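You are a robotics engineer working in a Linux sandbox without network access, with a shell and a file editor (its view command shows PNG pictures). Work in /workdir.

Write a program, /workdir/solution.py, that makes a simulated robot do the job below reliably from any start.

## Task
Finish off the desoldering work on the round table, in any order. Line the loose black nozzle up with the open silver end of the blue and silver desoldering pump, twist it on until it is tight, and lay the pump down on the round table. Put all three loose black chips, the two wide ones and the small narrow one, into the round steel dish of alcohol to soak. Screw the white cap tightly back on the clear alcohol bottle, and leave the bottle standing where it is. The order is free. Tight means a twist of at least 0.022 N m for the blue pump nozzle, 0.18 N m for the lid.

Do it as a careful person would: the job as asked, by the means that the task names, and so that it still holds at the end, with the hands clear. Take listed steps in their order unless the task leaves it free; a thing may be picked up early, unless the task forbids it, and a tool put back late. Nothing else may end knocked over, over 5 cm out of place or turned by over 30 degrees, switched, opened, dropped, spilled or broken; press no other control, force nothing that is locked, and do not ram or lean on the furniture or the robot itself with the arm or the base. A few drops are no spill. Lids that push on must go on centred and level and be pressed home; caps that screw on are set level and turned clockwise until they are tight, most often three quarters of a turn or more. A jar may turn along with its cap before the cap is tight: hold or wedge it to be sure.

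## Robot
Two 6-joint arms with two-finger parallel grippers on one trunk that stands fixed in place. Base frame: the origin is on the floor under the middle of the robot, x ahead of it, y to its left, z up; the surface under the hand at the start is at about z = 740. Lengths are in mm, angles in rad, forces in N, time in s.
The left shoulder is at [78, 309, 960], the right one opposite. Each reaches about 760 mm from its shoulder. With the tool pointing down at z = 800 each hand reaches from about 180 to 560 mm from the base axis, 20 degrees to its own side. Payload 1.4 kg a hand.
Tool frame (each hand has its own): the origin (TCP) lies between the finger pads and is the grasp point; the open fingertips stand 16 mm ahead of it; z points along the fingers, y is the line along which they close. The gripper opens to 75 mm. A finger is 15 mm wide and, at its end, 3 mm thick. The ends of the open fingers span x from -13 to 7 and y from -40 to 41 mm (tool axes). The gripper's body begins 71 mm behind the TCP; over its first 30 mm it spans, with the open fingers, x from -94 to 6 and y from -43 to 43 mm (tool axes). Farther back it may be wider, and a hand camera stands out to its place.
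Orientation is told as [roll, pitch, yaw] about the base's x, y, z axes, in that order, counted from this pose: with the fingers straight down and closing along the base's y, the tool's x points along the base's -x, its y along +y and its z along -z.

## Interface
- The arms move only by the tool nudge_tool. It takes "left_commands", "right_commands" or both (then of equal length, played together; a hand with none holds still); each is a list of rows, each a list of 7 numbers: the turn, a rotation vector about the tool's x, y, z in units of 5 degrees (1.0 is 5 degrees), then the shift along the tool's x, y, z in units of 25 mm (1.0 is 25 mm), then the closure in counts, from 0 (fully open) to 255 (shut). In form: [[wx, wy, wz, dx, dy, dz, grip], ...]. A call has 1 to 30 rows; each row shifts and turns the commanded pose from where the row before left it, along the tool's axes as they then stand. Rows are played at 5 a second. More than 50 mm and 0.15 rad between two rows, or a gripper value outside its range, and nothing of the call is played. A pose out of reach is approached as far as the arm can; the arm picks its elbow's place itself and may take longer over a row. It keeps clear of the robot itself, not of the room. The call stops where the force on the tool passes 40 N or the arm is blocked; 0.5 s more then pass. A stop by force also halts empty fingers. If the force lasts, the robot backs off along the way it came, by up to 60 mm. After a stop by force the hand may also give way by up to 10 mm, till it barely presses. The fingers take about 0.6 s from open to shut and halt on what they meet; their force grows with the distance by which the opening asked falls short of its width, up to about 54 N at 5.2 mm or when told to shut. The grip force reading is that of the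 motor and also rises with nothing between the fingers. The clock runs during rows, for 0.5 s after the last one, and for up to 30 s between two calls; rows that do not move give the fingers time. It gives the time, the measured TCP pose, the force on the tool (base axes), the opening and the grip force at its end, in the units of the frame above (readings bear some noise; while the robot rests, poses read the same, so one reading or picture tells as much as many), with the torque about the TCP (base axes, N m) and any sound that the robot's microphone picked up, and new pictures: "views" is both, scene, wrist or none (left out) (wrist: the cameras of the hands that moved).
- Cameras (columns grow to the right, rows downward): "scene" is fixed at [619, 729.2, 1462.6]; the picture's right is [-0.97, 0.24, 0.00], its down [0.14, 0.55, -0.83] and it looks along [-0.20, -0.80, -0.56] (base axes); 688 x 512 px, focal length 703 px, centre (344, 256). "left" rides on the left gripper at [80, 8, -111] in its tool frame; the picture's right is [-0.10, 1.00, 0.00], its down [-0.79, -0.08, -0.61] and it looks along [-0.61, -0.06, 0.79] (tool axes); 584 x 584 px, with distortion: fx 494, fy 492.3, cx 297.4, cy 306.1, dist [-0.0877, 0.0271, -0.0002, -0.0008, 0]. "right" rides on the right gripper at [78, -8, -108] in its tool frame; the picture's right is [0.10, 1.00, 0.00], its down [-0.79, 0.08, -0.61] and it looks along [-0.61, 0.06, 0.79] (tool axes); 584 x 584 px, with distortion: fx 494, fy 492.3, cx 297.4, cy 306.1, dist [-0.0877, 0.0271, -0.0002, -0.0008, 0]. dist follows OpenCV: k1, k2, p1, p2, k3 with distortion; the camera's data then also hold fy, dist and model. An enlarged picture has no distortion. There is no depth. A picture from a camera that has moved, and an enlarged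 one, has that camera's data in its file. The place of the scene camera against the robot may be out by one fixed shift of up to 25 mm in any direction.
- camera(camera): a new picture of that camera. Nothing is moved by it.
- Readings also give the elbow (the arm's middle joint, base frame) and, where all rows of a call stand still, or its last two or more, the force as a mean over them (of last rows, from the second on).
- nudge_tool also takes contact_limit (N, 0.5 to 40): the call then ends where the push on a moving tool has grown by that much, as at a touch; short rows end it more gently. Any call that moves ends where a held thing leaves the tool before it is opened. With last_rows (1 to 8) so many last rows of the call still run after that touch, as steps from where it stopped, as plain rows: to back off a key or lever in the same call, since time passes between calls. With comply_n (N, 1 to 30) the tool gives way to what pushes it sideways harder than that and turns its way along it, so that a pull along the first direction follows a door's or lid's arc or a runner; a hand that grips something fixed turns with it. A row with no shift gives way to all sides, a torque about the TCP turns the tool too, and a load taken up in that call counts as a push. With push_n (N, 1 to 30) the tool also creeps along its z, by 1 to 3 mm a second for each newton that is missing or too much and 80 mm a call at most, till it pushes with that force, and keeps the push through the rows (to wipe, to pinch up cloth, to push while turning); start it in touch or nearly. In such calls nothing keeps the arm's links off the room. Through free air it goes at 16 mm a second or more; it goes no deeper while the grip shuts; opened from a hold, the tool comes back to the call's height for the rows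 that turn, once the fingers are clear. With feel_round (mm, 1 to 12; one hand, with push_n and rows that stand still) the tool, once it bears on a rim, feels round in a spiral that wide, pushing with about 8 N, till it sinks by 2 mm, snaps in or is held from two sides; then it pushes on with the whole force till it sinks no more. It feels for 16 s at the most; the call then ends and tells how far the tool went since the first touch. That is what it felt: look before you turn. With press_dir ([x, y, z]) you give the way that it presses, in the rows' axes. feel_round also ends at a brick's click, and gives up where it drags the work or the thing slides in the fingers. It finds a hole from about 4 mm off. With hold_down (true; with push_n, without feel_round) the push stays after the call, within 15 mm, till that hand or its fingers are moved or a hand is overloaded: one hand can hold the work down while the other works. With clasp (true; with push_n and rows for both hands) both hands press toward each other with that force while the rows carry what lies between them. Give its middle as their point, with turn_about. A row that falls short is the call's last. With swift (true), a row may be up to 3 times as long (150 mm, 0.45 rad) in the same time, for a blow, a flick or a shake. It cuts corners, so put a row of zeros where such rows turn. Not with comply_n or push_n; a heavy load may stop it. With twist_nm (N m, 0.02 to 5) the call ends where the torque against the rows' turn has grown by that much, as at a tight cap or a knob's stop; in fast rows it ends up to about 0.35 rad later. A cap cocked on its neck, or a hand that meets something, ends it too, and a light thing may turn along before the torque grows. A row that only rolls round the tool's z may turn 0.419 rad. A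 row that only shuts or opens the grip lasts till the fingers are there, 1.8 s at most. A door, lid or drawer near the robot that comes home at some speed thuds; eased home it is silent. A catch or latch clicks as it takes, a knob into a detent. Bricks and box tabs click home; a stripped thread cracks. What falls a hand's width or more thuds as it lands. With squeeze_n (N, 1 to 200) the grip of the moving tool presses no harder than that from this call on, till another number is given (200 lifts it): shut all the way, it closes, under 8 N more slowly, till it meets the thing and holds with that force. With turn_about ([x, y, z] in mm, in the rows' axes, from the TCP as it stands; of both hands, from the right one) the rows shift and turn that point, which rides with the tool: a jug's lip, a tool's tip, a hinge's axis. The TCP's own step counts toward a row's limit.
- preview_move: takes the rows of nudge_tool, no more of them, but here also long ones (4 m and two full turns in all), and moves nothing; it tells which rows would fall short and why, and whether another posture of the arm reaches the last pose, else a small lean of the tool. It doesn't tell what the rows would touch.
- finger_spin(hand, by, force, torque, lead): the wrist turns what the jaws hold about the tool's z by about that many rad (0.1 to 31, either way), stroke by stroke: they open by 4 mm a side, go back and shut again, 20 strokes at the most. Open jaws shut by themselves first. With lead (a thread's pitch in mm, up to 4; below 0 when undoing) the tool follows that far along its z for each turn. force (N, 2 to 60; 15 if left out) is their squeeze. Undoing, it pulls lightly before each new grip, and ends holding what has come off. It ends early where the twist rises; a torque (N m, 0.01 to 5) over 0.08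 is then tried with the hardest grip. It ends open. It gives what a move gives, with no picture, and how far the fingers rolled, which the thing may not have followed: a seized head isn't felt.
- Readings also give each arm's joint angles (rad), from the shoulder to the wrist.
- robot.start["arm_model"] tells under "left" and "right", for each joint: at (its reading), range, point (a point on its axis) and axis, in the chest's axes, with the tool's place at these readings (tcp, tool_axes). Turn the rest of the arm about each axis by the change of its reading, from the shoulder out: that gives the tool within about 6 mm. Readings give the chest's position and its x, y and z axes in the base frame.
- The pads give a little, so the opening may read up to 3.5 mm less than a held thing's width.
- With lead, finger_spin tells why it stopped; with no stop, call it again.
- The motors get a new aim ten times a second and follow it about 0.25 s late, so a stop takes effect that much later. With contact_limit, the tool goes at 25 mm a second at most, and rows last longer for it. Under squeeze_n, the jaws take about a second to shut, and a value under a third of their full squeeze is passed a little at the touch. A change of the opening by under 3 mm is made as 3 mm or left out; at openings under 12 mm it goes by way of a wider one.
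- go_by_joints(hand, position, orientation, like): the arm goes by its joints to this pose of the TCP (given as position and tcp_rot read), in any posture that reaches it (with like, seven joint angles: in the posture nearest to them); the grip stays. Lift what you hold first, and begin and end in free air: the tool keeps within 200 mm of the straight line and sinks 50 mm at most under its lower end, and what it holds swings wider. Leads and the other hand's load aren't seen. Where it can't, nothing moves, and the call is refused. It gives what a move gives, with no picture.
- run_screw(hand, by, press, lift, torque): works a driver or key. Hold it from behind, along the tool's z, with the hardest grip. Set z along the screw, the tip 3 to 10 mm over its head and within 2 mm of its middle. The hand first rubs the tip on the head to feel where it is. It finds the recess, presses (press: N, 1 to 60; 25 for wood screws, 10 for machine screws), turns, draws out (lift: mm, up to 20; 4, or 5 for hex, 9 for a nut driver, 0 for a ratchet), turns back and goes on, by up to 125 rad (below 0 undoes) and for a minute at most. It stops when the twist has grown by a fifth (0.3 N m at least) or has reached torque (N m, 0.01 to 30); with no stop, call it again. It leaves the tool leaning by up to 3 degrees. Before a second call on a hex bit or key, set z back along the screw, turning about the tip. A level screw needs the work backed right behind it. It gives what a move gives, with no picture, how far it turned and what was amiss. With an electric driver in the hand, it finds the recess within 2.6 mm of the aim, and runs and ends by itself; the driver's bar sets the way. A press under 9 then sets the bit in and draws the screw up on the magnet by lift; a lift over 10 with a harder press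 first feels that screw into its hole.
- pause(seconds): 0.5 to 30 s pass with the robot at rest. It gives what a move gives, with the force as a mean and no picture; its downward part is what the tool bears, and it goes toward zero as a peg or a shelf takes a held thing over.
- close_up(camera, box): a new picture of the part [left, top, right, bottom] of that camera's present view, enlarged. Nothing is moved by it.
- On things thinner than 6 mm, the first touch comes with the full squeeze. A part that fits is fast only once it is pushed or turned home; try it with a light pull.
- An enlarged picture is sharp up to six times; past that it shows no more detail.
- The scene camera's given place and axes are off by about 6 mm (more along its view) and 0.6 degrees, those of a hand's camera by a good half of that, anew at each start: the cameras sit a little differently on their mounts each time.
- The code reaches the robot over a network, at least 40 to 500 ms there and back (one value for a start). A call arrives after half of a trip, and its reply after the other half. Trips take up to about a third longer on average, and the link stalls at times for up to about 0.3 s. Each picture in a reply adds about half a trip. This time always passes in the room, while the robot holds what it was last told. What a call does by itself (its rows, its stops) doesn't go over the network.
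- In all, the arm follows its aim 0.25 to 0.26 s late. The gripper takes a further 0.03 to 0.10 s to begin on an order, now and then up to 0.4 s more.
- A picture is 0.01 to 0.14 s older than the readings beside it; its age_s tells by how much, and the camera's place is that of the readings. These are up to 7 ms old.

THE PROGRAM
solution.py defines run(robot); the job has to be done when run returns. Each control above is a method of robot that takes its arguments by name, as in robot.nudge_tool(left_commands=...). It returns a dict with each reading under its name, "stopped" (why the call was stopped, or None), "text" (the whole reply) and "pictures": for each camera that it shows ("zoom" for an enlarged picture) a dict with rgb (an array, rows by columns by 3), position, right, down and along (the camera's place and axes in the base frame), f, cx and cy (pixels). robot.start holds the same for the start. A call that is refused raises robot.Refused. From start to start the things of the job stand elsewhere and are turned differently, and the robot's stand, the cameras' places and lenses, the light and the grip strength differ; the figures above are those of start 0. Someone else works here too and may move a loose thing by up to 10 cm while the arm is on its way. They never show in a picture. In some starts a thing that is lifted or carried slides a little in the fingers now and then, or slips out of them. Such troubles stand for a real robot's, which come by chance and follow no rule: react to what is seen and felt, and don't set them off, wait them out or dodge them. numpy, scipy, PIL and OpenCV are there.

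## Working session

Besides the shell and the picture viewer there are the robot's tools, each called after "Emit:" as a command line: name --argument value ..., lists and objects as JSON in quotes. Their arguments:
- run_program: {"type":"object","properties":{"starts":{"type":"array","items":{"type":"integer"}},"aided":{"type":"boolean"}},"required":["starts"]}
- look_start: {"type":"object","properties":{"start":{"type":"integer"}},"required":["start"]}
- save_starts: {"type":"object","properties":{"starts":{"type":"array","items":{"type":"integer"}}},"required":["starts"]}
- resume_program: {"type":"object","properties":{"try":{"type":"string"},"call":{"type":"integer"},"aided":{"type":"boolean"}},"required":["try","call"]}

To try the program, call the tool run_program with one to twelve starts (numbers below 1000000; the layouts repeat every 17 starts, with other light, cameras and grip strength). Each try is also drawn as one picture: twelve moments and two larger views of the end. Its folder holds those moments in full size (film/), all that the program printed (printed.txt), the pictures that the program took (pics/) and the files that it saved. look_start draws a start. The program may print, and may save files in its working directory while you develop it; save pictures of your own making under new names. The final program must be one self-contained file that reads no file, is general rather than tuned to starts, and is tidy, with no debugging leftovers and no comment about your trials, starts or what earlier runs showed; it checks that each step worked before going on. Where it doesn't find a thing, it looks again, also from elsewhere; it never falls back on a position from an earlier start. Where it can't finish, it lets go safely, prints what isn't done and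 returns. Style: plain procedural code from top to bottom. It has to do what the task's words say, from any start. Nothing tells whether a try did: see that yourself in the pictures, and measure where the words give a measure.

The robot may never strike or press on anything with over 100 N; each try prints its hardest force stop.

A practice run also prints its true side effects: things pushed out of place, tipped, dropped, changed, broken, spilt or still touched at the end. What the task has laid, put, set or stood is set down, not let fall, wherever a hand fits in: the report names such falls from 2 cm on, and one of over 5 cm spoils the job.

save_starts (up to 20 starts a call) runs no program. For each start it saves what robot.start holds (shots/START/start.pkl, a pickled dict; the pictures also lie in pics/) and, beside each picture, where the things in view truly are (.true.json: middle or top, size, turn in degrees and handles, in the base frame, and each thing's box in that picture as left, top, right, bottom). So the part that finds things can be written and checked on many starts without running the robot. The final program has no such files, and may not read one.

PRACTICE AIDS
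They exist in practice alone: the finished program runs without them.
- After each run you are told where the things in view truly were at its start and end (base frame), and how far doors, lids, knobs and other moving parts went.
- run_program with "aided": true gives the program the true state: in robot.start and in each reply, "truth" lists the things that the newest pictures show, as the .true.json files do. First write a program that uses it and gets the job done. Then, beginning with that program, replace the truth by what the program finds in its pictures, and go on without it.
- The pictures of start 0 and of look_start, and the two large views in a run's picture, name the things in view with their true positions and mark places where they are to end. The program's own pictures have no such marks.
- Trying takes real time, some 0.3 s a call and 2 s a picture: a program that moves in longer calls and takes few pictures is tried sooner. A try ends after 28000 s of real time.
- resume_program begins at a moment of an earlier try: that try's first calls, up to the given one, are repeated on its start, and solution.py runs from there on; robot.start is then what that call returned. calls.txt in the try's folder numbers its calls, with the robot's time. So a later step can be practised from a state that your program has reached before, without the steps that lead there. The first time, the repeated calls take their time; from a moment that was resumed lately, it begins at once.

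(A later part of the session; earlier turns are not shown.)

```bash
cd /workdir/dev/p; cat d_view.py e_cloth.py f_survey.py
```

```text
# ---------------------------------------------------------------- pictures

def make_view(picture):
    axes = orthonormal(np.array([picture["right"], picture["down"], picture["along"]], float).T)
    lens = np.array([[picture["f"], 0, picture["cx"]], [0, picture.get("fy", picture["f"]), picture["cy"]], [0, 0, 1.0]])
    return dict(rgb=np.ascontiguousarray(picture["rgb"]), C=np.array(picture["position"], float), R=axes,
                K=lens, dist=np.array(picture.get("dist", np.zeros(5)), float))


def project(view, points):
    local = (points - view["C"]) @ view["R"]
    depth = np.maximum(local[..., 2], 1e-3)
    x, y = local[..., 0] / depth, local[..., 1] / depth
    k1, k2, p1, p2, _ = view["dist"]
    if k1:
        r2 = np.minimum(x * x + y * y, 2.0)
        scale = 1 + k1 * r2 + k2 * r2 * r2
        x, y = (x * scale + 2 * p1 * x * y + p2 * (r2 + 2 * x * x),
                y * scale + p1 * (r2 + 2 * y * y) + 2 * p2 * x * y)
    lens = view["K"]
    return np.stack([lens[0, 0] * x + lens[0, 2], lens[1, 1] * y + lens[1, 2]], -1)


def rays(view, pixels):
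    flat = cv2.undistortPoints(np.array(pixels, float).reshape(-1, 1, 2), view["K"], view["dist"]).reshape(-1, 2)
    return np.c_[flat, np.ones(len(flat))] @ view["R"].T


def on_level(view, pixels, height=0.0):
    """Where the rays through pixels meet the level plane at a height over the table."""
    directions = rays(view, pixels)
    return view["C"] + directions * ((TABLE_Z + height - view["C"][2]) / directions[:, 2])[:, None]


def sample(view, points, image=None):
    """The picture's values at a two-dimensional array of points in space."""
    pixels = project(view, points).astype(np.float32)
    return cv2.remap(view["rgb"] if image is None else image, pixels[..., 0], pixels[..., 1], cv2.INTER_LINEAR)


def level_grid(corner, shape, pitch, height=0.0):
    grid = np.empty((*shape, 3), np.float32)
    grid[..., 0] = (corner[0] + pitch * np.arange(shape[0]))[:, None]
    grid[..., 1] = corner[1] + pitch * np.arange(shape[1])
    grid[..., 2] = TABLE_Z + height
    return grid


def displaced(view, change):
    """A view whose camera is shifted by change[:3] and turned by change[3:] mm at 300 mm."""
    return dict(view, C=view["C"] + change[:3], R=turn(change[3:] / 300) @ view["R"])


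def blur(image, sigma):
    return cv2.GaussianBlur(image, (0, 0), sigma)


def scene_view(box=None):
    if box is None:
        view = make_view(call("camera", camera="scene")["pictures"]["scene"])
    else:
        view = make_view(call("close_up", camera="scene", box=[int(v) for v in box])["pictures"]["zoom"])
    return dict(view, C=state["scene"]["C"], R=state["scene"]["R"])


def scene_close_up(middle, reach):
    """An enlarged scene picture of everything within reach of a point."""
    whole = state["scene"]
    rows, columns = whole["rgb"].shape[:2]
    half = reach * whole["K"][0, 0] / norm(middle - whole["C"]) * np.array([1.0, rows / columns])
    centre = np.clip(project(whole, middle), half, [columns, rows] - half)
    return scene_view([*(centre - half), *(centre + half)])


def hand_view(hand, box=None):
    """A new picture of a hand's camera, placed by the calibrated arm model."""
    if box is None:
        view = make_view(call("camera", camera=hand)["pictures"][hand])
    else:
        view = make_view(call("close_up", camera=hand, box=[int(v) for v in box])["pictures"]["zoom"])
    return dict(view, **camera_pose(hand, *tool_pose(hand)), hand=hand, q=read_joints(hand), width=opening(hand))


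def camera_pose(hand, position, rotation):
    return dict(C=position + rotation @ arms[hand]["eye"], R=rotation @ arms[hand]["eye_axes"])


# ---------------------------------------------------------------- the hand's true pose, from the tablecloth

MAP_PITCH = 0.6
MAP_SIZE = 1200
PATCH = 18


def weave(rgb):
    """The cloth's fine mottle at unit contrast in a picture of the table's plane, and where it shows."""
    colour = rgb.astype(np.float32)
    grey = np.log(colour.mean(2) + 5)
    smooth = blur(colour, 1.7)
    plain = np.abs(blur(grey, 1.5) - blur(grey, 4.2)) < 0.06
    cloth = plain & (smooth.mean(2) > 45) & (smooth[..., 0] > smooth[..., 2])
    cloth = cv2.erode(cloth.astype(np.uint8), np.ones((5, 5))).astype(np.float32)

    def local_mean(image, sigma):
        return blur(image * cloth, sigma) / (blur(cloth, sigma) + 1e-4)

    fine = (local_mean(grey, 0.85) - local_mean(grey, 4.2)) * cloth
    return fine / np.sqrt(local_mean(fine * fine, 6.5) + 1e-6) * cloth, cloth


def build_map(views):
    """Lay the weave of the views together; later views replace earlier ones."""
    corner = state["table"][:2] - MAP_SIZE * MAP_PITCH / 2
    grid = level_grid(corner, (MAP_SIZE, MAP_SIZE), MAP_PITCH)
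    pattern, known = np.zeros((2, MAP_SIZE, MAP_SIZE), np.float32)
    for view in views:
        fine, cloth = weave(sample(view, grid))
        pattern, known = np.where(cloth > 0, fine, pattern), np.maximum(known, cloth)
    state["map"] = dict(grid=grid, pattern=pattern, known=known)


def match_patches(view, search, most):
    """Points of the table as the view places them, and where the map has the same weave."""
    grid, pattern, known = (state["map"][key] for key in ("grid", "pattern", "known"))
    shown = np.argwhere((sample(view, grid[::8, ::8]).max(2) > 45) & (known[::8, ::8] > 0)) * 8
    if len(shown) < 40:
        return np.zeros((0, 3)), np.zeros((0, 3))
    border = PATCH + search
    low, high = np.maximum(shown.min(0), search), np.minimum(shown.max(0), MAP_SIZE - search)
    fine, cloth = weave(sample(view, grid[low[0]:high[0], low[1]:high[1]]))
    cover = cv2.blur(cloth, (2 * PATCH, 2 * PATCH))[PATCH:-PATCH:16, PATCH:-PATCH:16]
    places = np.argwhere(cover > 0.75) * 16 + PATCH
    seen, mapped = [], []
    for i, j in places[np.unique(np.linspace(0, len(places) - 1, min(most, len(places))).astype(int))]:
        a, b = low + (i, j)
        score = cv2.matchTemplate(pattern[a - border:a + border, b - border:b + border],
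                                  fine[i - PATCH:i + PATCH, j - PATCH:j + PATCH], cv2.TM_CCORR)
        k, m = np.unravel_index(score.argmax(), score.shape)
        if score[k, m] > 0.25 * (2 * PATCH) ** 2 and 0 < min(k, m) and max(k, m) < 2 * search:
            shift = [k + peak_offset(*score[k - 1:k + 2, m]) - search, m + peak_offset(*score[k, m - 1:m + 2]) - search, 0]
            seen.append(grid[a, b])
            mapped.append(grid[a, b] + MAP_PITCH * np.array(shift))
    return np.array(seen, float).reshape(-1, 3), np.array(mapped, float).reshape(-1, 3)


def peak_offset(before, peak, after):
    return 0.5 * (after - before) / max(2 * peak - after - before, 1e-9)


def fit_camera(view, points, pixels):
    """The view with its camera placed so that the points fall on the pixels, and what is left over."""
    fit = least_squares(lambda x: np.r_[(project(displaced(view, x), points) - pixels).ravel(), x * 0.02],
                        np.zeros(6), loss="soft_l1", f_scale=0.3)
    return displaced(view, fit.x), fit.fun[:-6]


def register(view, rough=False):
    """The view with its camera placed by the weave, or None if too little of that is matched."""
    stages = [(100, 2.5, 90), (12, 1.5, 150), (3, 1.0, 250)] if rough else [(20, 1.2, 100), (3, 0.5, 250)]
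    for search, tolerance, most in stages:
        seen, mapped = match_patches(view, search, most)
        if len(seen) < 15:
            return None
        agree = cv2.findHomography(seen[:, :2], mapped[:, :2], cv2.RANSAC, tolerance, maxIters=5000)[1].ravel() > 0
        if agree.sum() < 12:
            return None
        points, pixels = mapped[agree], project(view, seen[agree])
        view = fit_camera(view, points, pixels)[0]
    return dict(view, points=points, pixels=pixels) if len(points) >= 25 else None


def look(hand):
    """Take a hand picture and correct the hand's pose by it."""
    arm = arms[hand]
    view = hand_view(hand)
    placed = register(view)
    if placed is None or np.linalg.eigvalsh(np.cov(placed["points"][:, :2].T))[0] < 12 ** 2:
        return view
    position, rotation = tool_pose(hand)
    seen_rotation = placed["R"] @ arm["eye_axes"].T
    seen_position = placed["C"] - seen_rotation @ arm["eye"]
    arm["fix"] = (arm["fix"][0] + seen_position - position,
                  rotvec_of(seen_rotation @ rotation.T @ turn(arm["fix"][1])))
    return placed


# ---------------------------------------------------------------- survey and calibration

def find_table(view):
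    """The middle of the round table, from the largest even patch of cloth that a scene picture shows."""
    corner, pitch = np.array([0.0, -600.0]), 3.0
    colour = blur(sample(view, level_grid(corner, (400, 400), pitch)).astype(np.float32), 1) + 1
    warmth = np.log(colour[..., 0] / colour[..., 2])
    light = colour.mean(2) > 0.6 * np.percentile(colour.mean(2), 93)
    cloth = cv2.morphologyEx((light & (warmth < 0.5)).astype(np.uint8), cv2.MORPH_CLOSE, np.ones((9, 9)))
    inside = cv2.circle(np.zeros((241, 241), np.float32), (120, 120), 100, 1, -1)
    outside = cv2.circle(np.zeros((241, 241), np.float32), (120, 120), 112, 1, 16)
    score = cv2.filter2D(cloth.astype(np.float32), -1, inside - outside, borderType=cv2.BORDER_CONSTANT)
    return at_height(corner + pitch * np.array(np.unravel_index(score.argmax(), score.shape)), 0)


def viewing_posture(hand, point, roll, height, lean=0.0, bank=0.0):
    """Joint readings from which the hand's camera has a point of the table in the clear part of its picture."""
    yaw = bearing(hand, point) + roll
    for extra in np.arange(0.0, 0.9, 0.1):
        for ahead in (0.4, 0.55):
            rotation = attitude(yaw, lean + extra) @ turn([bank, 0, 0])
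            sight = rotation @ [-np.sin(ahead), 0, np.cos(ahead)]
            eye = point + sight * height / sight[2]
            position = eye - rotation @ arms[hand]["eye"]
            q = posture(hand, position, rotation)
            if q is not None and position[2] >= CLEAR_Z - 15:
                return q
    return None


def survey_views(hand):
    """Pictures of the hand's side of the table from well differing postures."""
    side = 1.0 if hand == "left" else -1.0
    stations = [(-50, 200, 0.0, 320, -0.2, 0.0), (-140, 150, -1.3, 320, 0.0, 0.0), (-170, 60, 0.0, 380, -0.1, 0.2),
                (-170, 70, 1.1, 310, 0.0, 0.0), (-50, 60, 0.0, 320, 0.25, -0.2)]
    views = []
    for dx, dy, roll, height, lean, bank in stations:
        q = viewing_posture(hand, state["table"] + [dx, side * dy, 0], side * roll, height, lean, side * bank)
        if q is not None:
            go(hand, q)
            views.append(hand_view(hand))
    return views


FINGERTIP = np.array([5.0, 1.6, 15.0])    # the point that find_fingertips sees; y is counted from the pad


def find_fingertips(hand, views):
    """Pixels of the two open fingertips, which stay dark while the background changes."""
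    grey = np.max([view["rgb"].mean(2) for view in views], 0).astype(np.float32)
    view = dict(views[0], C=arms[hand]["eye"], R=arms[hand]["eye_axes"])
    tips = []
    for side in (-1, 1):
        u, v = project(view, fingertip(side, 75.0)).astype(int)
        window = cv2.resize(grey[v - 45:v + 45, u - 45:u + 45], None, fx=4, fy=4, interpolation=cv2.INTER_CUBIC)
        dark = window < (np.percentile(window, 2) + np.percentile(window, 70)) / 2
        _, labels = cv2.connectedComponents(dark.astype(np.uint8))
        rows, columns = np.nonzero(labels == np.bincount(labels[-1][dark[-1]]).argmax())
        end = rows < rows.min() + 24
        tips.append([(columns[end].mean() - 1.5) / 4 + u - 45, (rows[end].mean() - 1.5) / 4 + v - 45])
    return np.array(tips)


def fingertip(side, width):
    return np.array([FINGERTIP[0], side * (width / 2 + FINGERTIP[1]), FINGERTIP[2]])


def calibrate_eye(hand, views):
    """Find where the camera sits on its hand from where it sees the fingertips."""
    arm = arms[hand]
    tips = np.array([fingertip(side, opening(hand)) for side in (-1, 1)])
    pixels = find_fingertips(hand, views)
    view = dict(views[0], C=arm["eye"], R=arm["eye_axes"])
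    fit = least_squares(lambda x: np.r_[(project(displaced(view, x), tips) - pixels).ravel() / 0.3, x[:3] / 4, x[3:] / 1.5], np.zeros(6))
    if np.abs(fit.x).max() < 20:
        view = displaced(view, fit.x)
        arm["eye"], arm["eye_axes"] = view["C"], view["R"]


def level_scene(views):
    """Tilt the scene camera until the table is a true plane to all the hand pictures."""
    scene = state["scene"]
    scene_pixels = [project(scene, view["points"]) for view in views]

    def refit(tilt):
        tilted = displaced(scene, np.r_[0, 0, 0, tilt, 0])
        return tilted, [fit_camera(view, on_level(tilted, pixels), view["pixels"])
                        for view, pixels in zip(views, scene_pixels)]

    fit = least_squares(lambda tilt: np.concatenate([rest for _, rest in refit(tilt - 100)[1]]), np.full(2, 100.0),
                        diff_step=0.003, loss="soft_l1", f_scale=0.3, max_nfev=4)
    state["scene"], fits = refit(fit.x - 100)
    return [view for view, _ in fits]


def calibrate_arms(views):
    """Fit the joints' offsets and give, and the map's place and scale, to the placed hand pictures."""
    middle = state["table"]
    spreads = np.r_[np.radians([2.0, 2.0, 2.0, 3.0, 3.0, 3.0]), np.radians([0.01, 0.08, 0.08, 0.4, 0.4, 0.3]), 1.0, 1.0]

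    def apply(x):
        for hand, values in zip(HANDS, x[5:].reshape(2, -1) * spreads):
            arms[hand].update(offsets=values[:6], sag=SAG + values[6:12], shift=np.r_[values[12:], 2 * x[4]])
        spin = turn(0.01 * x[3] * UP)
        return lambda view: dict(view, C=middle + (1 + 0.05 * x[0]) * spin @ (view["C"] - middle) + np.r_[30 * x[1:3], 0],
                                 R=spin @ view["R"])

    def misfit(x):
        to_base = apply(x)
        errors = [x]
        for view in map(to_base, views):
            model = camera_pose(view["hand"], *true_chain(view["hand"], view["q"])[:2])
            errors += [(view["C"] - model["C"]) / 1.0, cv2.Rodrigues(view["R"] @ model["R"].T)[0].ravel() / 0.004]
        return np.concatenate(errors)

    fit = least_squares(misfit, np.zeros(5 + 2 * len(spreads)), loss="soft_l1", f_scale=2.0, max_nfev=12)
    to_base = apply(fit.x)
    state["scene"] = to_base(state["scene"])
    return [to_base(view) for view in views]


def calibrate(scene_views, hand_views):
    for hand in HANDS:
        calibrate_eye(hand, [view for view in hand_views if view["hand"] == hand])
    build_map(scene_views)
    placed = [view for view in (register(view, rough=True) for view in hand_views) if view is not None]
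    placed = calibrate_arms(level_scene(placed))
    scene_views = [dict(view, C=state["scene"]["C"], R=state["scene"]["R"]) for view in scene_views]
    build_map(scene_views)
    return scene_views, placed


def survey(robot):
    """Look the table over with all three cameras and calibrate them and the arms against it."""
    state.update(robot=robot, readings=dict(robot.start), scene=make_view(robot.start["pictures"]["scene"]), things=[])
    for hand in HANDS:
        load_arm(hand, robot.start)
    for hand in HANDS:
        park(hand)
    whole = scene_view()
    state["table"] = find_table(whole)
    scene_views = [whole] + [scene_close_up(state["table"] + [-110, dy, 0], 210) for dy in (-130, 130)]
    hand_views = []
    for hand in HANDS:
        hand_views += survey_views(hand)
        park(hand)
    scene_views, hand_views = calibrate(scene_views, hand_views)
    views = [prepare(view) for view in scene_views[1:] + hand_views]
    state["table"] = find_rings(views, [(0, TABLE_RADIUS)], state["table"], 45, 2.0)[0]
    return views
```

```bash
cd /workdir/dev/p; cat g_find.py h_fit.py i_space.py j_look.py
```

```text
# ---------------------------------------------------------------- finding things

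FINGER = np.array([[16, -6, 3], [4, -16, 4.5], [-8, -27, 6.5], [-20, -38, 12], [-31, -47, 17],
                   [-43, -68, 22], [-50, -92, 25], [-70, -92, 25]], float)    # z, back x, thickness


def finger_corners(side, width):
    return np.array([[x, side * (width / 2 + y), z] for z, back, thick in FINGER for x in (7, back) for y in (0, thick)])


def prepare(view):
    """Add the picture with the cloth's colour as white, and the part that the own gripper leaves free."""
    rows, columns = view["rgb"].shape[:2]
    free = np.zeros((rows, columns), np.uint8)
    free[3:-3, 3:-3] = 1
    if "hand" in view:
        own = dict(view, C=arms[view["hand"]]["eye"], R=arms[view["hand"]]["eye_axes"])
        body = np.array([[x, y, -58] for x in (7, -40) for y in (-70, 70)], float)
        for corners in (finger_corners(-1, view["width"]), finger_corners(1, view["width"]), body):
            hull = cv2.convexHull(project(own, corners).astype(np.int32))
            cv2.fillConvexPoly(free, hull, 0)
            cv2.polylines(free, [hull], True, 0, 7)
    grid = state["map"]["grid"][::8, ::8]
    colours = sample(view, grid)[(sample(view, grid, free) > 0) & (state["map"]["known"][::8, ::8] > 0)]
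    colours = colours if len(colours) > 30 else view["rgb"].reshape(-1, 3)
    cloth = np.median(colours[colours.mean(1) >= np.percentile(colours.mean(1), 40)], 0)
    return dict(view, tone=(view["rgb"] / cloth).astype(np.float32), free=free.astype(np.float32))


def region(middle, reach, pitch, height):
    count = 2 * int(reach / pitch) + 1
    return level_grid(np.asarray(middle[:2]) - pitch * (count // 2), (count, count), pitch, height)


def correlate(image, kernel):
    return cv2.filter2D(image, -1, kernel.astype(np.float32), borderType=cv2.BORDER_CONSTANT)


def ring_score(view, grid, radius, pitch):
    """For each point of a level grid, how well edges run along a circle round it, and how much of that shows."""
    tone = np.log(blur(sample(view, grid, view["tone"]), 0.8) + 0.1)
    free = cv2.erode((sample(view, grid, view["free"]) > 0.99).astype(np.float32), np.ones((5, 5)))
    gx, gy = (cv2.Sobel(tone, -1, *order, scale=1 / 8) for order in ((0, 1), (1, 0)))
    xx, yy, xy = (gx * gx).sum(2), (gy * gy).sum(2), (gx * gy).sum(2)
    weight = free / (xx + yy + 0.035 ** 2)
    offsets = np.arange(-int(radius / pitch) - 3, int(radius / pitch) + 4) * pitch
    x, y = np.meshgrid(offsets, offsets, indexing="ij")
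    ring = np.exp(-0.5 * ((np.hypot(x, y) - radius) / (0.7 * pitch)) ** 2).astype(np.float32)
    ring /= ring.sum()
    angle = 2 * np.arctan2(y, x)
    score = correlate((xx - yy) * weight, ring * np.cos(angle)) + correlate(2 * xy * weight, ring * np.sin(angle))
    return score, correlate(free, ring)


def best_point(score, grid):
    """The grid's point with the highest score, finer than the grid, and that score."""
    i, j = np.unravel_index(score[1:-1, 1:-1].argmax(), (len(score) - 2, score.shape[1] - 2))
    i, j = i + 1, j + 1
    steps = np.clip([peak_offset(*score[i - 1:i + 2, j]), peak_offset(*score[i, j - 1:j + 2])], -1, 1)
    return at_height(grid[i, j, :2] + steps * (grid[1, 0, 0] - grid[0, 0, 0]), 0), float(score[i, j])


def find_rings(views, rings, middle, reach, pitch):
    """The place of an upright round thing with edges at rings (height, radius), and how clearly it shows."""
    margin = max(radius for _, radius in rings) + 3 * pitch
    total = shown = 0
    for height, radius in rings:
        grid = region(middle, reach + margin, pitch, height)
        for view in views:
            score, seen = ring_score(view, grid, radius, pitch)
            total, shown = total + score, shown + seen
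    score = total / (shown + 0.15 * len(rings) * np.sqrt(len(views)))
    score[np.linalg.norm(grid[..., :2] - middle[:2], axis=2) > reach] = 0
    return best_point(score, grid)


def top_view(views, grid):
    """The middle value of what the views show on a level grid; not a number where none shows it."""
    layers = np.array([np.where(sample(view, grid, view["free"])[..., None] > 0.99, sample(view, grid, view["tone"]), np.nan)
                       for view in views])
    middle = np.maximum(np.isfinite(layers).sum(0) - 1, 0) // 2
    return np.take_along_axis(np.sort(layers, 0), middle[None], 0)[0]


def features(views, grid):
    """How black, how deep blue and how unlike the cloth the top view is, and where it shows the table."""
    tone = top_view(views, grid)
    known = np.isfinite(tone[..., 0]) & (np.linalg.norm(grid[..., :2] - state["table"][:2], axis=2) < TABLE_RADIUS - 2)
    red, green, blue = np.nan_to_num(tone).transpose(2, 0, 1)
    grey = (red + green + blue) / 3
    bluish = np.clip(6 * (blue - red) / (blue + red + 0.15) - 1.2, 0, 1)
    return dict(black=np.clip((0.62 - grey) / 0.27, 0, 1) * (1 - bluish), blue=bluish * np.clip((1.05 - blue) / 0.2, 0, 1),
                other=np.clip(np.maximum((0.85 - grey) / 0.2, 12 * (green - red) - 0.3), 0, 1),
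                known=known.astype(np.float32))


def box(x0, x1, y0, y1):
    return lambda x, y: np.maximum(np.maximum(x0 - x, x - x1), np.maximum(y0 - y, y - y1))


def around(outside, near, far):
    return lambda x, y: np.maximum(near - outside(x, y), outside(x, y) - far)


def wide_body(x, y):
    return np.minimum(box(-15.5, 15.5, -5, 5)(x, y), box(-8.5, 8.5, 0, 11)(x, y))


def nozzle_body(x, y):
    return np.hypot(x, y) - 9.5


# Things as they look from above: the height of that view, their reach, and (feature, weight, part),
# where a part is a function that gives the distance outside it.
LOOKS = {
    "wide chip": (3.0, 22, [("black", 1.0, wide_body), ("black", -1.0, around(wide_body, 0.5, 5))]),
    "narrow chip": (4.0, 16, [("black", 1.0, box(-9.5, 9.5, -3.2, 3.2)),
                              ("black", -0.6, around(box(-9.5, 9.5, -3.2, 3.2), 0.5, 5)),
                              ("black", -0.4, lambda x, y: box(11, 15, -3, 3)(np.abs(x), y))]),
    "nozzle": (6.0, 17, [("black", 1.0, nozzle_body), ("black", -1.0, around(nozzle_body, 1, 6))]),
    "pump": (10.0, 86, [("blue", 0.5, box(9, 62, -10, 10)), ("blue", -0.5, around(box(9, 76, -10, 10), 0.5, 7)),
                        ("black", 0.2, box(64, 76, -8, 8)), ("other", 0.3, box(-76, 8, -10, 10)),
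                        ("other", -0.2, around(box(-76, 76, -10, 10), 1, 7))]),
}


def find_flat(views, kind, middle, reach, pitch, yaws, taken=()):
    """The place and turn of a low thing near middle, and how well it matches.

    taken lists (place, radius) of patches in which it is not to be sought.
    """
    height, extent, parts = LOOKS[kind]
    grid = region(middle, reach + extent, pitch, height)
    seen = features(views, grid)
    offsets = np.arange(-int(extent / pitch), int(extent / pitch) + 1) * pitch
    x, y = np.meshgrid(offsets, offsets, indexing="ij")
    allowed = np.linalg.norm(grid[..., :2] - middle[:2], axis=2) <= reach
    for place, radius in taken:
        allowed &= np.linalg.norm(grid[..., :2] - place[:2], axis=2) > radius
    found = []
    for yaw in yaws:
        score, shown = 0, 1
        for feature, weight, part in parts:
            inside = np.clip(0.5 - part(x * np.cos(yaw) + y * np.sin(yaw), y * np.cos(yaw) - x * np.sin(yaw)) / pitch, 0, 1)
            share = correlate(seen["known"], inside / inside.sum())
            score = score + weight * correlate(seen[feature] * seen["known"], inside / inside.sum()) / (share + 0.01)
            shown = shown + abs(weight) * (share - 1) / 2
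        found.append((*best_point(score * np.clip(shown / 0.8, 0, 1) * allowed, grid), yaw))
    place, score, yaw = max(found, key=lambda entry: entry[1])
    return dict(kind=kind, place=place, yaw=yaw, score=score)


def refine_flat(views, thing, reach=5.0, span=0.2):
    yaws = thing["yaw"] + (np.linspace(-span, span, 11) if len(TURNS[thing["kind"]]) > 1 else np.zeros(1))
    return find_flat(views, thing["kind"], thing["place"], reach, 1.0 if thing["kind"] == "pump" else 0.5, yaws)


RINGS = {"dish": [(46, 41), (46, 44)], "bottle": [(66, 26.25), (75, 26.25), (92.5, 26)], "cap": [(15.5, 13.7)]}
SIZES = {"dish": (45, 47), "bottle": (27, 138), "cap": (15, 17), "nozzle": (11, 28), "pump": (11, 24),
         "wide chip": (19, 6), "narrow chip": (10, 7)}    # radius and height
TURNS = {"pump": np.arange(60) * np.pi / 30, "wide chip": np.arange(24) * np.pi / 12,
         "narrow chip": np.arange(12) * np.pi / 12, "nozzle": [0.0]}


def footprint(thing):
    """Upright cylinders (place, radius, height) that hold a thing."""
    steps = np.arange(-94, 72, 8.5) if thing["kind"] == "pump" else [0.0]
    return [(thing["place"] + step * heading(thing["yaw"]), *SIZES[thing["kind"]]) for step in steps]


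def find(views, kind, middle, reach, others=()):
    """The best match for a kind of thing within reach of a point, away from other things."""
    if kind in RINGS:
        place, score = find_rings(views, RINGS[kind], middle, reach, 1.5)
        return dict(kind=kind, place=find_rings(views, RINGS[kind], place, 3, 0.5)[0], yaw=0.0, score=score)
    taken = [(place, radius + 3) for other in others for place, radius, _ in footprint(other)]
    return refine_flat(views, find_flat(views, kind, middle, reach, 2.5 if kind == "pump" else 1.5, TURNS[kind], taken))


# ---------------------------------------------------------------- fitting round things to their edges

def outline(view, origin, axis, shape):
    """Points on the edges that a round thing shows to a view, and the edges' directions there.

    Each entry of shape is (kind, radius, place along the axis[, second place]); kind is a
    "whole" ring, its "near" or "far" part, or the two "sides" of a cylinder.
    """
    towards = view["C"] - origin
    towards = towards - axis * (towards @ axis)
    front, across = unit(towards), np.cross(axis, unit(towards))
    points, directions = [], []
    for kind, radius, *along in shape:
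        limit = np.arccos(min(radius / norm(towards), 0.9))
        if kind == "sides":
            places, angles = np.tile(np.linspace(*along, 12), 2), np.repeat([limit, -limit], 12)
        else:
            angles = {"whole": np.linspace(-np.pi, np.pi, 48, endpoint=False), "near": np.linspace(-limit, limit, 24),
                      "far": np.linspace(limit, 2 * np.pi - limit, 24)}[kind]
            places = np.full(len(angles), along[0])
        spokes = np.outer(np.cos(angles), front) + np.outer(np.sin(angles), across)
        points.append(origin + np.outer(places, axis) + radius * spokes)
        directions.append(np.tile(axis, (len(angles), 1)) if kind == "sides" else np.cross(axis, spokes))
    return np.vstack(points), np.vstack(directions)


def edge_normals(view, points, directions):
    """The pixels of an outline's points, the outline's normals there, and the size of a pixel in mm."""
    pixels = project(view, points)
    tangents = project(view, points + 0.1 * directions) - pixels
    normals = tangents[:, ::-1] * [1, -1] / (np.linalg.norm(tangents, axis=1)[:, None] + 1e-9)
    return pixels, normals, norm(points.mean(0) - view["C"]) / view["K"][0, 0]


def edge_scores(view, points, directions, shifts):
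    """For each of some shifts of an outline, how well it then lies on edges."""
    _, normals, pixel_size = edge_normals(view, points, directions)
    tone = np.sqrt(blur(view["tone"], 0.25 / pixel_size))
    pixels = project(view, points + shifts[:, None])
    sides = [(pixels + side / pixel_size * normals).astype(np.float32) for side in (-0.4, 0.4)]
    inner, outer = (cv2.remap(tone, side, None, cv2.INTER_LINEAR, borderMode=cv2.BORDER_REPLICATE) for side in sides)
    strength = np.linalg.norm(outer - inner, axis=2) * cv2.remap(view["free"], sides[0], None, cv2.INTER_LINEAR)
    return (strength / (strength + 0.06)).mean(1)


def find_edges(view, points, directions, reach):
    """For points of an outline: the nearby edge's pixel, its normal in mm per pixel, and its weight."""
    pixels, normals, pixel_size = edge_normals(view, points, directions)
    steps = np.arange(-int(reach / pixel_size) - 3, int(reach / pixel_size) + 4)
    profiles, free = 0, 1
    for slide in (-2, -1, 0, 1, 2):
        places = ((pixels + slide * normals[:, ::-1] * [1, -1])[:, None] + steps[:, None] * normals[:, None]).astype(np.float32)
        profiles = profiles + cv2.remap(view["tone"], places[..., 0], places[..., 1], cv2.INTER_LINEAR) / 5
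        free = free * cv2.remap(view["free"], places[..., 0], places[..., 1], cv2.INTER_LINEAR)
    profiles = np.sqrt(cv2.GaussianBlur(profiles, (5, 1), 0.9))
    strength = np.linalg.norm(profiles[:, 2:] - profiles[:, :-2], axis=2) * (free[:, 1:-1] > 0.99)
    favoured = np.minimum(strength, 0.05 + 0.2 * strength) * np.exp(-0.5 * (steps[1:-1] * pixel_size / reach) ** 2)
    best = favoured[:, 1:-1].argmax(1) + 1
    before, peak, after = (strength[np.arange(len(best)), best + k] for k in (-1, 0, 1))
    offsets = steps[best + 1] + np.clip(0.5 * (after - before) / np.maximum(2 * peak - after - before, 1e-6), -1, 1)
    return pixels + offsets[:, None] * normals, normals * pixel_size, peak / (peak + 0.03)


def fit_round(views, shape, origin, axis, spread):
    """Place a round thing by its edges.  Returns its origin, its axis and the share of edges that agree.

    spread tells how far the origin (three values, mm) and the axis (rad) may be from the guess.
    """
    axis = unit(axis)
    tilts = np.linalg.svd(axis[None])[2][1:]

    def placed(x):
        return origin + x[:3] * spread[:3], unit(axis + spread[3] * x[3:] @ tilts)

    def misfit(x):
        return np.concatenate([((project(view, outline(view, *placed(x), shape)[0]) - pixels) * normals).sum(1)
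                               for view, (pixels, normals, _) in zip(views, edges)])

    steps = np.arange(-3 * spread[:3].max(), 3 * spread[:3].max(), 0.4)
    starts = np.array(list(product(steps, steps))) @ np.linalg.pinv(views[0]["R"][:, :2].T * spread[:3]).T
    starts = starts[np.linalg.norm(starts, axis=1) < 3]
    scores = np.mean([edge_scores(view, *outline(view, origin, axis, shape), starts * spread[:3]) for view in views], 0)
    x = np.r_[starts[np.argmax(scores - 0.004 * (starts ** 2).sum(1))], 0, 0]
    for reach in (1.2, 0.7, 0.5):
        edges = [find_edges(view, *outline(view, *placed(x), shape), reach) for view in views]
        weights, limit = np.concatenate([edge[2] for edge in edges]), 0.5 * reach
        x = x + least_squares(lambda change: np.r_[weights * limit * np.tanh(misfit(x + change) / limit), 0.3 * (x + change)],
                              np.zeros(5), max_nfev=15).x
    return *placed(x), float(np.mean((np.abs(misfit(x)) < 0.3) & (weights > 0.35)))


def from_tool(view):
    """A hand's view in that hand's tool frame."""
    return dict(view, C=arms[view["hand"]]["eye"], R=arms[view["hand"]]["eye_axes"])


# ---------------------------------------------------------------- keeping clear

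CLUTTER_HEIGHT = 32.0              # the tools and leads that lie about stay under this
CAMERA = np.array([87.0, 0.0, -122.0])


def hand_points(width):
    """Points all over a hand that is open by width, in its tool frame."""
    points = []
    for z in np.arange(TIP, -70, -5.0):
        back, thick = (np.interp(-z, -FINGER[:, 0], FINGER[:, k]) for k in (1, 2))
        points += [[x, side * (width / 2 + y), z]
                   for x, y, side in product(np.linspace(7, back, int((7 - back) / 12) + 2), (0, thick), (-1, 1))]
    points += product(np.linspace(7, -94, 7), np.linspace(-44, 44, 7), (-58, -100, -150, -200))
    points += [CAMERA + [27, 35, 27] * unit(way) for way in product((-1, 0, 1), repeat=3) if any(way)]
    return np.array(points + [[30, 0, -115]])


def body_points(thing):
    """Points all over a thing as it lies on the table."""
    return np.array([place + radius * heading(angle) + height * UP for place, radius, top in footprint(thing)
                     for angle in np.arange(8) * np.pi / 4 for height in (0, top)])


def obstacles(leave_out=None):
    """The things on the table as upright tubes: x, y, inner radius, outer radius, height."""
    return np.array([[*place[:2], -np.inf, radius, height] for thing in state["things"] if thing is not leave_out
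                     for place, radius, height in footprint(thing)]).reshape(-1, 5)


def room(points, tubes):
    """How far points stay from the tubes."""
    radial = np.linalg.norm(points[:, None, :2] - tubes[:, :2], axis=2)
    beside = np.maximum(radial - tubes[:, 3], tubes[:, 2] - radial)
    return np.maximum(beside, points[:, 2:] - TABLE_Z - tubes[:, 4]).min(initial=np.inf)


def edge_room(points):
    return TABLE_RADIUS - np.linalg.norm((points - state["table"])[..., :2], axis=-1)


def map_clutter(views):
    """Note where the table bears anything but the things of the job."""
    grid = region(state["table"], TABLE_RADIUS, 2.0, 8.0)
    seen = features(views, grid)
    other = cv2.morphologyEx((seen["other"] * seen["known"] > 0.8).astype(np.uint8), cv2.MORPH_OPEN, np.ones((2, 2)))
    points = grid[::2, ::2][other[::2, ::2] > 0]
    tubes = obstacles()
    apart = np.linalg.norm(points[:, None, :2] - tubes[:, :2], axis=2) > tubes[:, 3] + np.clip(0.7 * tubes[:, 4], 12, 35)
    state["clutter"] = cKDTree(points[apart.all(1) & (edge_room(points) > 18), :2])


def clutter_room(points):
    """How far the low ones of some points stay from the clutter."""
    return state["clutter"].query(points[points[:, 2] < TABLE_Z + CLUTTER_HEIGHT, :2])[0].min(initial=np.inf)


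def raised(hand, q, level):
    position, rotation = true_chain(hand, q)[:2]
    return q if position[2] >= level else solve_joints(hand, np.r_[position[:2], level], rotation, q)[0]


def hand_and_load(hand):
    """Points all over a hand and what it holds, in its tool frame."""
    held = arms[hand]["held"]
    return np.vstack([hand_points(opening(hand))] + ([held["points"]] if held else []))


def placed_at(points, position, rotation):
    return position + points @ rotation.T


def go(hand, q):
    """Go up, across and down to the joint readings q, no higher than it takes to pass over everything."""
    if q is None:
        raise Trouble(f"the {hand} arm cannot reach a place it needs")
    other = other_than(hand)
    other_hand = [[x, y, -np.inf, 8, z - TABLE_Z] for x, y, z in placed_at(hand_and_load(other)[::3], *tool_pose(other))]
    tubes = np.vstack([obstacles(), other_hand, [0, 0, -np.inf, np.inf, CLUTTER_HEIGHT]])
    points, start, options = hand_and_load(hand), read_joints(hand), []
    for level in np.arange(TABLE_Z + 60, TABLE_Z + 320, 20):
        first, last = raised(hand, start, level), raised(hand, q, level)
        free = min(room(placed_at(points, *true_chain(hand, joints)[:2]), tubes) for joints in np.linspace(first, last, 30))
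        options.append((free, first, last))
        if free > 18:
            break
    free, first, last = max(options, key=lambda option: round(option[0]))
    if free < 0:
        raise Trouble(f"the way of the {hand} hand is blocked")
    if first is not start:
        line(hand, *true_chain(hand, first)[:2])
    swing(hand, last, 0.6 if arms[hand]["held"] else 1.0)
    if last is not q:
        line(hand, *true_chain(hand, q)[:2])
    check_arrival(hand, true_chain(hand, q)[0], 30)


def travel(hand, position, rotation):
    go(hand, posture(hand, position, rotation, 0.01))


def park(hand):
    side = 1.0 if hand == "left" else -1.0
    position = np.array([235.0, side * 400, 1010.0])
    if norm(tool_pose(hand)[0] - position) > 30:
        travel(hand, position, attitude(side * 0.5))


# ---------------------------------------------------------------- keeping track of the things

KINDS = ["dish", "bottle", "cap", "pump", "nozzle", "wide chip", "wide chip", "narrow chip"]

# How well a thing must match when it is sought in several pictures.
FOUND = {"dish": 0.45, "bottle": 0.33, "cap": 0.5, "pump": 0.54, "nozzle": 0.7, "wide chip": 0.55, "narrow chip": 0.75}

# How well it must match in one picture from close by, and within how many mm of its place.
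STILL_THERE = {"dish": (0.35, 8), "bottle": (0.5, 8), "cap": (0.65, 5), "pump": (0.3, 8), "nozzle": (0.65, 5),
               "wide chip": (0.5, 3), "narrow chip": (0.45, 3)}

# The edges of the round things, as fit_round takes them, from the middle of the foot or the mouth.
SHAPES = {
    "cap": [("far", 13.6, 15.5), ("near", 14.0, 0.0)],
    "bottle": [("whole", 24.85, 70.1), ("sides", 26.05, 30, 88), ("far", 25.4, 94.9), ("near", 13.7, 116)],
    "cap on bottle": [("sides", 13.8, 2, 14), ("near", 13.8, 0), ("near", 13.6, 15.5)],
    "nozzle": [("near", 9.84, 0), ("far", 9.96, 4.67), ("whole", 1.99, 26.3), ("whole", 0.9, 26.3),
               ("sides", 3.18, 13, 21), ("near", 3.2, 10.5)],
    "mouth": [("whole", 9.25, 0), ("sides", 9.5, -15, -40), ("near", 9.9, -10.35)],
}


def find_all(views):
    """Find those things on the table that the job still needs."""
    state["things"] = []
    for kind in state["sought"]:
        thing = find(views, kind, state["table"], TABLE_RADIUS + 10, state["things"])
        if thing["score"] >= FOUND[kind]:
            state["things"].append(thing)
    map_clutter(views)


def look_over_table():
    """New pictures of the whole table, by both hands and the scene camera."""
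    views = []
    for hand in HANDS:
        views += [register(view) or view for view in survey_views(hand)]
        park(hand)
    views += [scene_close_up(state["table"] + [-110, dy, 0], 210) for dy in (-130, 130)]
    return [prepare(view) for view in views]


def on_table(kind):
    return any(thing["kind"] == kind for thing in state["things"])


def thing_of(kind):
    for thing in state["things"]:
        if thing["kind"] == kind:
            return thing
    raise Trouble(f"the {kind} was not found")


def zoom_on(view, point, reach):
    """An enlarged part of a hand's view that was just taken."""
    half = reach * view["K"][0, 0] / norm(point - view["C"])
    centre = np.clip(project(view, point), half, len(view["rgb"]) - half)
    zoom = prepare(dict(hand_view(view["hand"], [*(centre - half), *(centre + half)]), C=view["C"], R=view["R"]))
    return dict(zoom, free=np.ones_like(zoom["free"]))


def sight(hand, thing):
    """Make sure from close by that a thing is still in its place.  Returns the hand's view."""
    kind, place, view = thing["kind"], thing["place"], prepare(look(hand))
    if kind in SHAPES:
        height, reach = (85, 50) if kind == "bottle" else (10, 30)
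        zoom = zoom_on(view, at_height(place, height), reach)
        place, _, score = fit_round([zoom], SHAPES[kind], place, UP, np.array([2.5, 2.5, 0.01, 0.003]))
    else:
        seen = find([view], kind, place, 12) if kind in RINGS else refine_flat([view], thing, 12)
        place, score = seen["place"], seen["score"]
    least, slack = STILL_THERE[kind]
    if score < least or norm(place - thing["place"]) > slack:
        raise Trouble(f"the {kind} is not where it was")
    if kind in RINGS or kind in SHAPES:
        thing["place"] = place
    return view
```

```bash
cd /workdir/dev/p; cat k_pick.py l_screw.py m_cap.py
```

```text
# ---------------------------------------------------------------- picking up and setting down

HOVER = 60.0
# For each kind: its width between the fingers, their gap over the table, and their squeeze in N.
GRIPS = {"cap": (27.5, 2.0, 30), "nozzle": (19.7, 2.0, 15), "pump": (19.0, 2.0, 45),
         "wide chip": (31.0, 0.8, 20), "narrow chip": (19.0, 0.8, 20)}
PUMP_GRIP = 28.0                   # the pump is held this far from its middle, clear of its button
PUMP_HALF = 76.5


def grasp_pose(thing, way):
    """The tool's pose for holding a thing on the table in a way (hand, yaw against the thing's, lean)."""
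    _, yaw, lean = way
    rotation = attitude(thing["yaw"] + yaw, lean)
    point = thing["place"] - (PUMP_GRIP * heading(thing["yaw"]) if thing["kind"] == "pump" else 0)
    position = point - rotation @ [0.5 + np.clip(8 * lean, -5, 5), 0, TIP]
    position[2] = TABLE_Z + GRIPS[thing["kind"]][1] - min((rotation @ [x, 0, TIP])[2] for x in (7, -6))
    return position, rotation


def grasp_cost(thing, way):
    """How awkward a grasp is; infinite if it is out of reach or the hand would touch something."""
    position, rotation = grasp_pose(thing, way)
    q = posture(way[0], position, rotation)
    if q is None or posture(way[0], position + HOVER * UP, rotation, 0.03) is None:
        return np.inf
    points = placed_at(hand_points(GRIPS[thing["kind"]][0] + 16), position, rotation)
    free = room(points, obstacles(thing))
    if free < 1:
        return np.inf
    return 2 * max(15 - free, 0) + 2 * max(8 - clutter_room(points), 0) + abs(q[5]) + 10 * max(0.9 - q[2], 0)


def best_way(thing, ways):
    """Of ways (hand, yaw, lean), which are listed with a cost of their own, the best for taking a thing."""
    cost, way = min(((cost + grasp_cost(thing, way), way) for cost, way in ways), default=(np.inf, None))
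    if cost == np.inf:
        raise Trouble(f"the {thing['kind']} cannot be reached")
    return way


def any_yaw(hand, lean):
    return [(0, (hand, yaw, lean)) for yaw in np.arange(24) * np.pi / 12]


def pick_up(thing, way):
    """Take a thing off the table, looking on the way."""
    hand, _, lean = way
    width, _, squeeze = GRIPS[thing["kind"]]
    position, rotation = grasp_pose(thing, way)
    travel(hand, position + HOVER * UP, rotation)
    set_grip(hand, width + 16)
    sight(hand, thing)
    position, rotation = grasp_pose(thing, way)
    line(hand, position + 30 * UP, rotation)
    settle(hand, position + 28 * UP, rotation, 2.5)
    line(hand, position + 7 * UP, rotation, 7)
    if thing["kind"] in SHAPES:
        sight(hand, thing)
    else:
        look(hand)
    position, rotation = grasp_pose(thing, way)
    settle(hand, position + 3 * UP, rotation)
    line(hand, position, rotation, 2, touching=True)
    set_grip(hand, 0, squeeze)
    if abs(opening(hand) - width + 0.7) > 2.5:
        raise Trouble(f"the fingers missed the {thing['kind']}")
    position, rotation = tool_pose(hand)
    position = position + rotation[:, 1] * (rotation[:, 1] @ (grasp_pose(thing, way)[0] - position))
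    thing.update(way=way, lean=lean, width=opening(hand), points=(body_points(thing) - position) @ rotation,
                 foot=(thing["place"] - position) @ rotation, axis=UP @ rotation)
    state["things"] = [other for other in state["things"] if other is not thing]
    arms[hand]["held"] = thing
    line(hand, position + 20 * UP, rotation, 5)


def let_go(hand, width):
    arms[hand]["held"] = None
    set_grip(hand, width)


def set_down(hand):
    """Set what a hand holds down on a free part of the table, near where it was taken."""
    thing = arms[hand]["held"]
    places = []
    for dx, dy, yaw in product((0, -30, 30, -60, 60, -100, 100), (0, -30, 30, -60, 60, -100, 100), (0, -0.6, 0.6)):
        there = dict(thing, place=thing["place"] + [dx, dy, 0], yaw=thing["yaw"] + yaw)
        points = placed_at(thing["points"], *grasp_pose(there, thing["way"]))
        free = min(room(points, obstacles()), clutter_room(points), edge_room(points).min() - 15)
        places.append((3 * max(15 - free, 0) + np.hypot(dx, dy) / 20 + 3 * abs(yaw), there))
    places.sort(key=lambda entry: entry[0])
    there = min(places[:40], key=lambda entry: entry[0] + grasp_cost(entry[1], thing["way"]))[1]
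    position, rotation = grasp_pose(there, thing["way"])
    travel(hand, position + HOVER * UP, rotation)
    look(hand)
    line(hand, position + 10 * UP, rotation, 10)
    settle(hand, position + 6 * UP, rotation, 2.0, 2)
    line(hand, position - 3 * UP, rotation, 2, touching=True)
    check_arrival(hand, position, 8)
    let_go(hand, thing["width"] + 16)
    state["things"].append(there)
    line(hand, position + HOVER * UP, rotation)


# ---------------------------------------------------------------- screwing things on

SNUG = 0.25                        # a thing is tight when a new stroke meets its torque within this turn


def hold_of(lean, foot):
    """How an upright thing sits in a hand that leans by so much and has it at a point of its tool frame."""
    return dict(lean=lean, foot=np.array(foot, float), axis=UP @ attitude(0, lean))


def aligned(hold, yaw, point, axis=UP):
    """The tool's pose, at about a yaw, that has the foot of a held thing at a point and along an axis."""
    rotation = attitude(yaw, hold["lean"])
    rotation = turn(np.cross(rotation @ hold["axis"], axis)) @ rotation
    return point - rotation @ hold["foot"], rotation


def yaws_round(hand, point):
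    return bearing(hand, point) + np.linspace(2.8, -2.8, 43)


def reached(hand, hold, point, yaws, back):
    """For each of some yaws, whether a hand can have a held thing at a point, and draw back from there."""
    poses = [aligned(hold, yaw, point) for yaw in yaws]
    return np.array([posture(hand, position, rotation) is not None
                     and posture(hand, position - back * rotation[:, 2], rotation) is not None for position, rotation in poses])


def draw_back(hand, distance):
    position, rotation = tool_pose(hand)
    line(hand, position - distance * rotation[:, 2], rotation, 10)


def longest_stroke(yaws, allowed):
    """The first and the last of the longest unbroken run of allowed yaws."""
    best = run = []
    for yaw, good in zip(yaws, allowed):
        run = run + [yaw] if good else []
        best = max(best, run, key=len)
    return (best[0], best[-1]) if best else (0.0, 0.0)


def stroke_range(hand, point, lean):
    """The highest and the lowest yaw between which a hand can turn with its fingertips at a point."""
    yaws = yaws_round(hand, point)
    return longest_stroke(yaws, reached(hand, hold_of(lean, [0, 0, TIP]), point, yaws, 30))


def foot_of(hand, hold):
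    position, rotation = tool_pose(hand)
    return position + rotation @ hold["foot"]


def yaw_of(hand):
    """The tool's present yaw, as the angle within half a turn of its bearing."""
    position, rotation = tool_pose(hand)
    towards = bearing(hand, position)
    return towards + wrap(np.arctan2(-rotation[0, 1], rotation[1, 1]) - towards)


def measure_hold(hand, view, thing, height_spread):
    """Find how a round thing sits between the fingers."""
    zoom = from_tool(zoom_on(view, foot_of(hand, thing) + 10 * UP, 30))
    foot, axis, agree = fit_round([zoom], SHAPES[thing["kind"]], thing["foot"], thing["axis"], np.array([3.0, 0.7, height_spread, 0.05]))
    if agree < 0.6:
        raise Trouble(f"the {thing['kind']} sits askew in the {hand} hand")
    thing.update(foot=foot, axis=axis)


def twist(hand, hold, point, axis, yaw, torque=None):
    """Turn the tool to a yaw about an axis through a point.  True if it met the given torque on the way."""
    q, path, now = read_joints(hand), [], yaw_of(hand)
    for share in np.linspace(now, yaw, int(abs(yaw - now) / 0.12) + 2)[1:]:
        q = solve_joints(hand, *aligned(hold, share, point, axis), q)[0]
        path.append(q)
    return play(hand, path, touching=True, twist_nm=torque) if torque else play(hand, path)


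# ---------------------------------------------------------------- the cap

RIM = 132.5                        # heights on the bottle: its rim, and the foot of the cap on the thread
SEAT = 122.0
BOTTLE_WIDTH = 52.5
BOTTLE_HOLD = hold_of(-1.0, [0.5, 0, 10])    # from the side, with the camera above the hand
BOTTLE_HOLD_HEIGHT = 76.0
STAND_OFF = 55.0
CAP_TWIST = 0.33


def plan_capping(bottle, cap):
    """The hand and its lean for bringing the cap, and a yaw at the bottle from which it sees much of the table."""
    hands = sorted(HANDS, key=lambda hand: norm(bottle["place"] - arms[hand]["points"][0]))
    for lean, hand in product((0.19, 0.3, 0.4, 0.5), hands):
        first, last = stroke_range(hand, at_height(bottle["place"], RIM), lean)
        if first - last >= 0.8 and any(grasp_cost(cap, way) < np.inf for _, way in any_yaw(hand, lean)):
            inward = state["table"] - bottle["place"]
            return hand, lean, max(np.linspace(first - 0.4, last + 0.4, 20), key=lambda yaw: heading(yaw) @ inward)
    raise Trouble("no hand reaches both the cap and the bottle")


def seat_cap(hand, cap, bottle, yaw):
    """Set the cap level on the neck, so that it sinks down to the thread."""
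    travel(hand, *aligned(cap, yaw, at_height(bottle["place"], RIM + 25)))
    measure_hold(hand, sight(hand, bottle), cap, 1.0)
    for attempt in range(24):
        if attempt % 3 == 0:
            line(hand, *aligned(cap, yaw, at_height(bottle["place"], RIM + 7)), 5)
            measure_hold(hand, sight(hand, bottle), cap, 0.5)
        neck = at_height(bottle["place"], RIM) + 0.3 * (attempt // 4) * heading(2.4 * attempt)
        settle(hand, *aligned(cap, yaw, neck + 3 * UP), 0.8, 6)
        line(hand, *aligned(cap, yaw, neck - 6 * UP), 2, touching=True)
        if foot_of(hand, cap)[2] < neck[2] - 3:
            line(hand, *aligned(cap, yaw, at_height(neck, SEAT - 2)), 2, touching=True)
            if foot_of(hand, cap)[2] < TABLE_Z + SEAT + 3:
                return
        line(hand, *aligned(cap, yaw, neck + 6 * UP), 3)
    raise Trouble("the cap does not sink onto the bottle's neck")


def put_cap_on():
    bottle, cap = thing_of("bottle"), thing_of("cap")
    hand, lean, yaw = plan_capping(bottle, cap)
    pick_up(cap, best_way(cap, any_yaw(hand, lean)))
    seat_cap(hand, cap, bottle, yaw)
    let_go(hand, 50)
    draw_back(hand, 40)
    park(hand)
    set_grip(hand, 75)


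def plan_tightening(bottle):
    """One hand's yaw for holding the bottle, and the other's hold and strokes for turning the cap from the side."""
    holder, turner = sorted(HANDS, key=lambda hand: norm(bottle["place"] - arms[hand]["points"][0]))
    body, neck, tubes = at_height(bottle["place"], BOTTLE_HOLD_HEIGHT), at_height(bottle["place"], SEAT), obstacles(bottle)
    yaws = yaws_round(holder, body)
    holds = [(yaw, placed_at(hand_points(75), *aligned(BOTTLE_HOLD, yaw, body)))
             for yaw in yaws[reached(holder, BOTTLE_HOLD, body, yaws, STAND_OFF)]]
    options, yaws = [], yaws_round(turner, neck)
    for lean in (0.8, 1.0, 1.15, 1.3):
        wrench = hold_of(lean, (2 * heading(0) - 11 * UP) @ attitude(0, lean))
        hands = [placed_at(hand_points(55), *aligned(wrench, yaw, neck)) for yaw in yaws]
        allowed = reached(turner, wrench, neck, yaws, STAND_OFF) & [room(points, tubes) > 12 for points in hands]
        for hold_yaw, holding in holds:
            if min(room(holding, tubes), clutter_room(holding)) > 8:
                tree = cKDTree(holding)
                first, last = longest_stroke(yaws, [good and tree.query(points)[0].min() > 22 for good, points in zip(allowed, hands)])
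                cost = -min(first - last, 1.3) + 0.5 * abs(lean - 1.1) + 0.1 * abs(wrap(hold_yaw - (first + last) / 2))
                options.append((cost, hold_yaw, wrench, first, max(last, first - 1.4)))
    if not options or min(option[0] for option in options) > -0.2:
        raise Trouble("there is no room for both hands at the bottle")
    return holder, *min(options, key=lambda option: option[0])[1:]


def hold_bottle(hand, bottle, yaw):
    """Take the standing bottle by its body."""
    position, rotation = aligned(BOTTLE_HOLD, yaw, at_height(bottle["place"], BOTTLE_HOLD_HEIGHT))
    travel(hand, position - STAND_OFF * rotation[:, 2], rotation)
    sight(hand, bottle)
    position, rotation = aligned(BOTTLE_HOLD, yaw, at_height(bottle["place"], BOTTLE_HOLD_HEIGHT))
    settle(hand, position - 45 * rotation[:, 2], rotation, 2.0, 3)
    line(hand, position, rotation, 8)
    look(hand)
    settle(hand, position, rotation)
    set_grip(hand, 0, 30)
    if abs(opening(hand) - BOTTLE_WIDTH + 1) > 3:
        raise Trouble("the fingers missed the bottle")


def find_cap_on_bottle(hand, foot, spread):
    """The foot of the cap on the bottle, seen from the side."""
    zoom = zoom_on(hand_view(hand), foot + 8 * UP, 24 + 3 * spread)
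    foot, _, agree = fit_round([zoom], SHAPES["cap on bottle"], foot, UP, np.array([spread, spread, spread, 0.02]))
    if agree < 0.5:
        raise Trouble("the cap was not seen on the bottle")
    return foot


def tighten_cap():
    """Hold the bottle with one hand and turn the cap with the other, until a fresh grip cannot move it."""
    bottle = thing_of("bottle")
    holder, hold_yaw, wrench, first, last = plan_tightening(bottle)
    turner = other_than(holder)
    hold_bottle(holder, bottle, hold_yaw)
    foot = at_height(bottle["place"], SEAT)
    position, rotation = aligned(wrench, first, foot)
    travel(turner, position - STAND_OFF * rotation[:, 2], rotation)
    set_grip(turner, 55)
    foot = find_cap_on_bottle(turner, foot, 4.0)
    for _ in range(int(8 / (first - last)) + 3):
        line(turner, *aligned(wrench, first, foot), 8)
        foot = find_cap_on_bottle(turner, foot, 2.0)
        settle(turner, *aligned(wrench, first, foot))
        set_grip(turner, 0, 38)
        if abs(opening(turner) - GRIPS["cap"][0] + 0.7) > 2.5:
            raise Trouble("the fingers missed the cap on the bottle")
        tight = twist(turner, wrench, foot - 2 * UP, UP, last, CAP_TWIST) and yaw_of(turner) > first - SNUG
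        set_grip(turner, 55)
        if tight:
            break
        twist(turner, wrench, foot, UP, first)
    draw_back(turner, STAND_OFF)
    set_grip(holder, 75)
    draw_back(holder, STAND_OFF)
    if not tight:
        raise Trouble("the cap did not get tight")


def close_bottle():
    if on_table("cap"):
        put_cap_on()
    tighten_cap()
    state["sought"].remove("cap")
```

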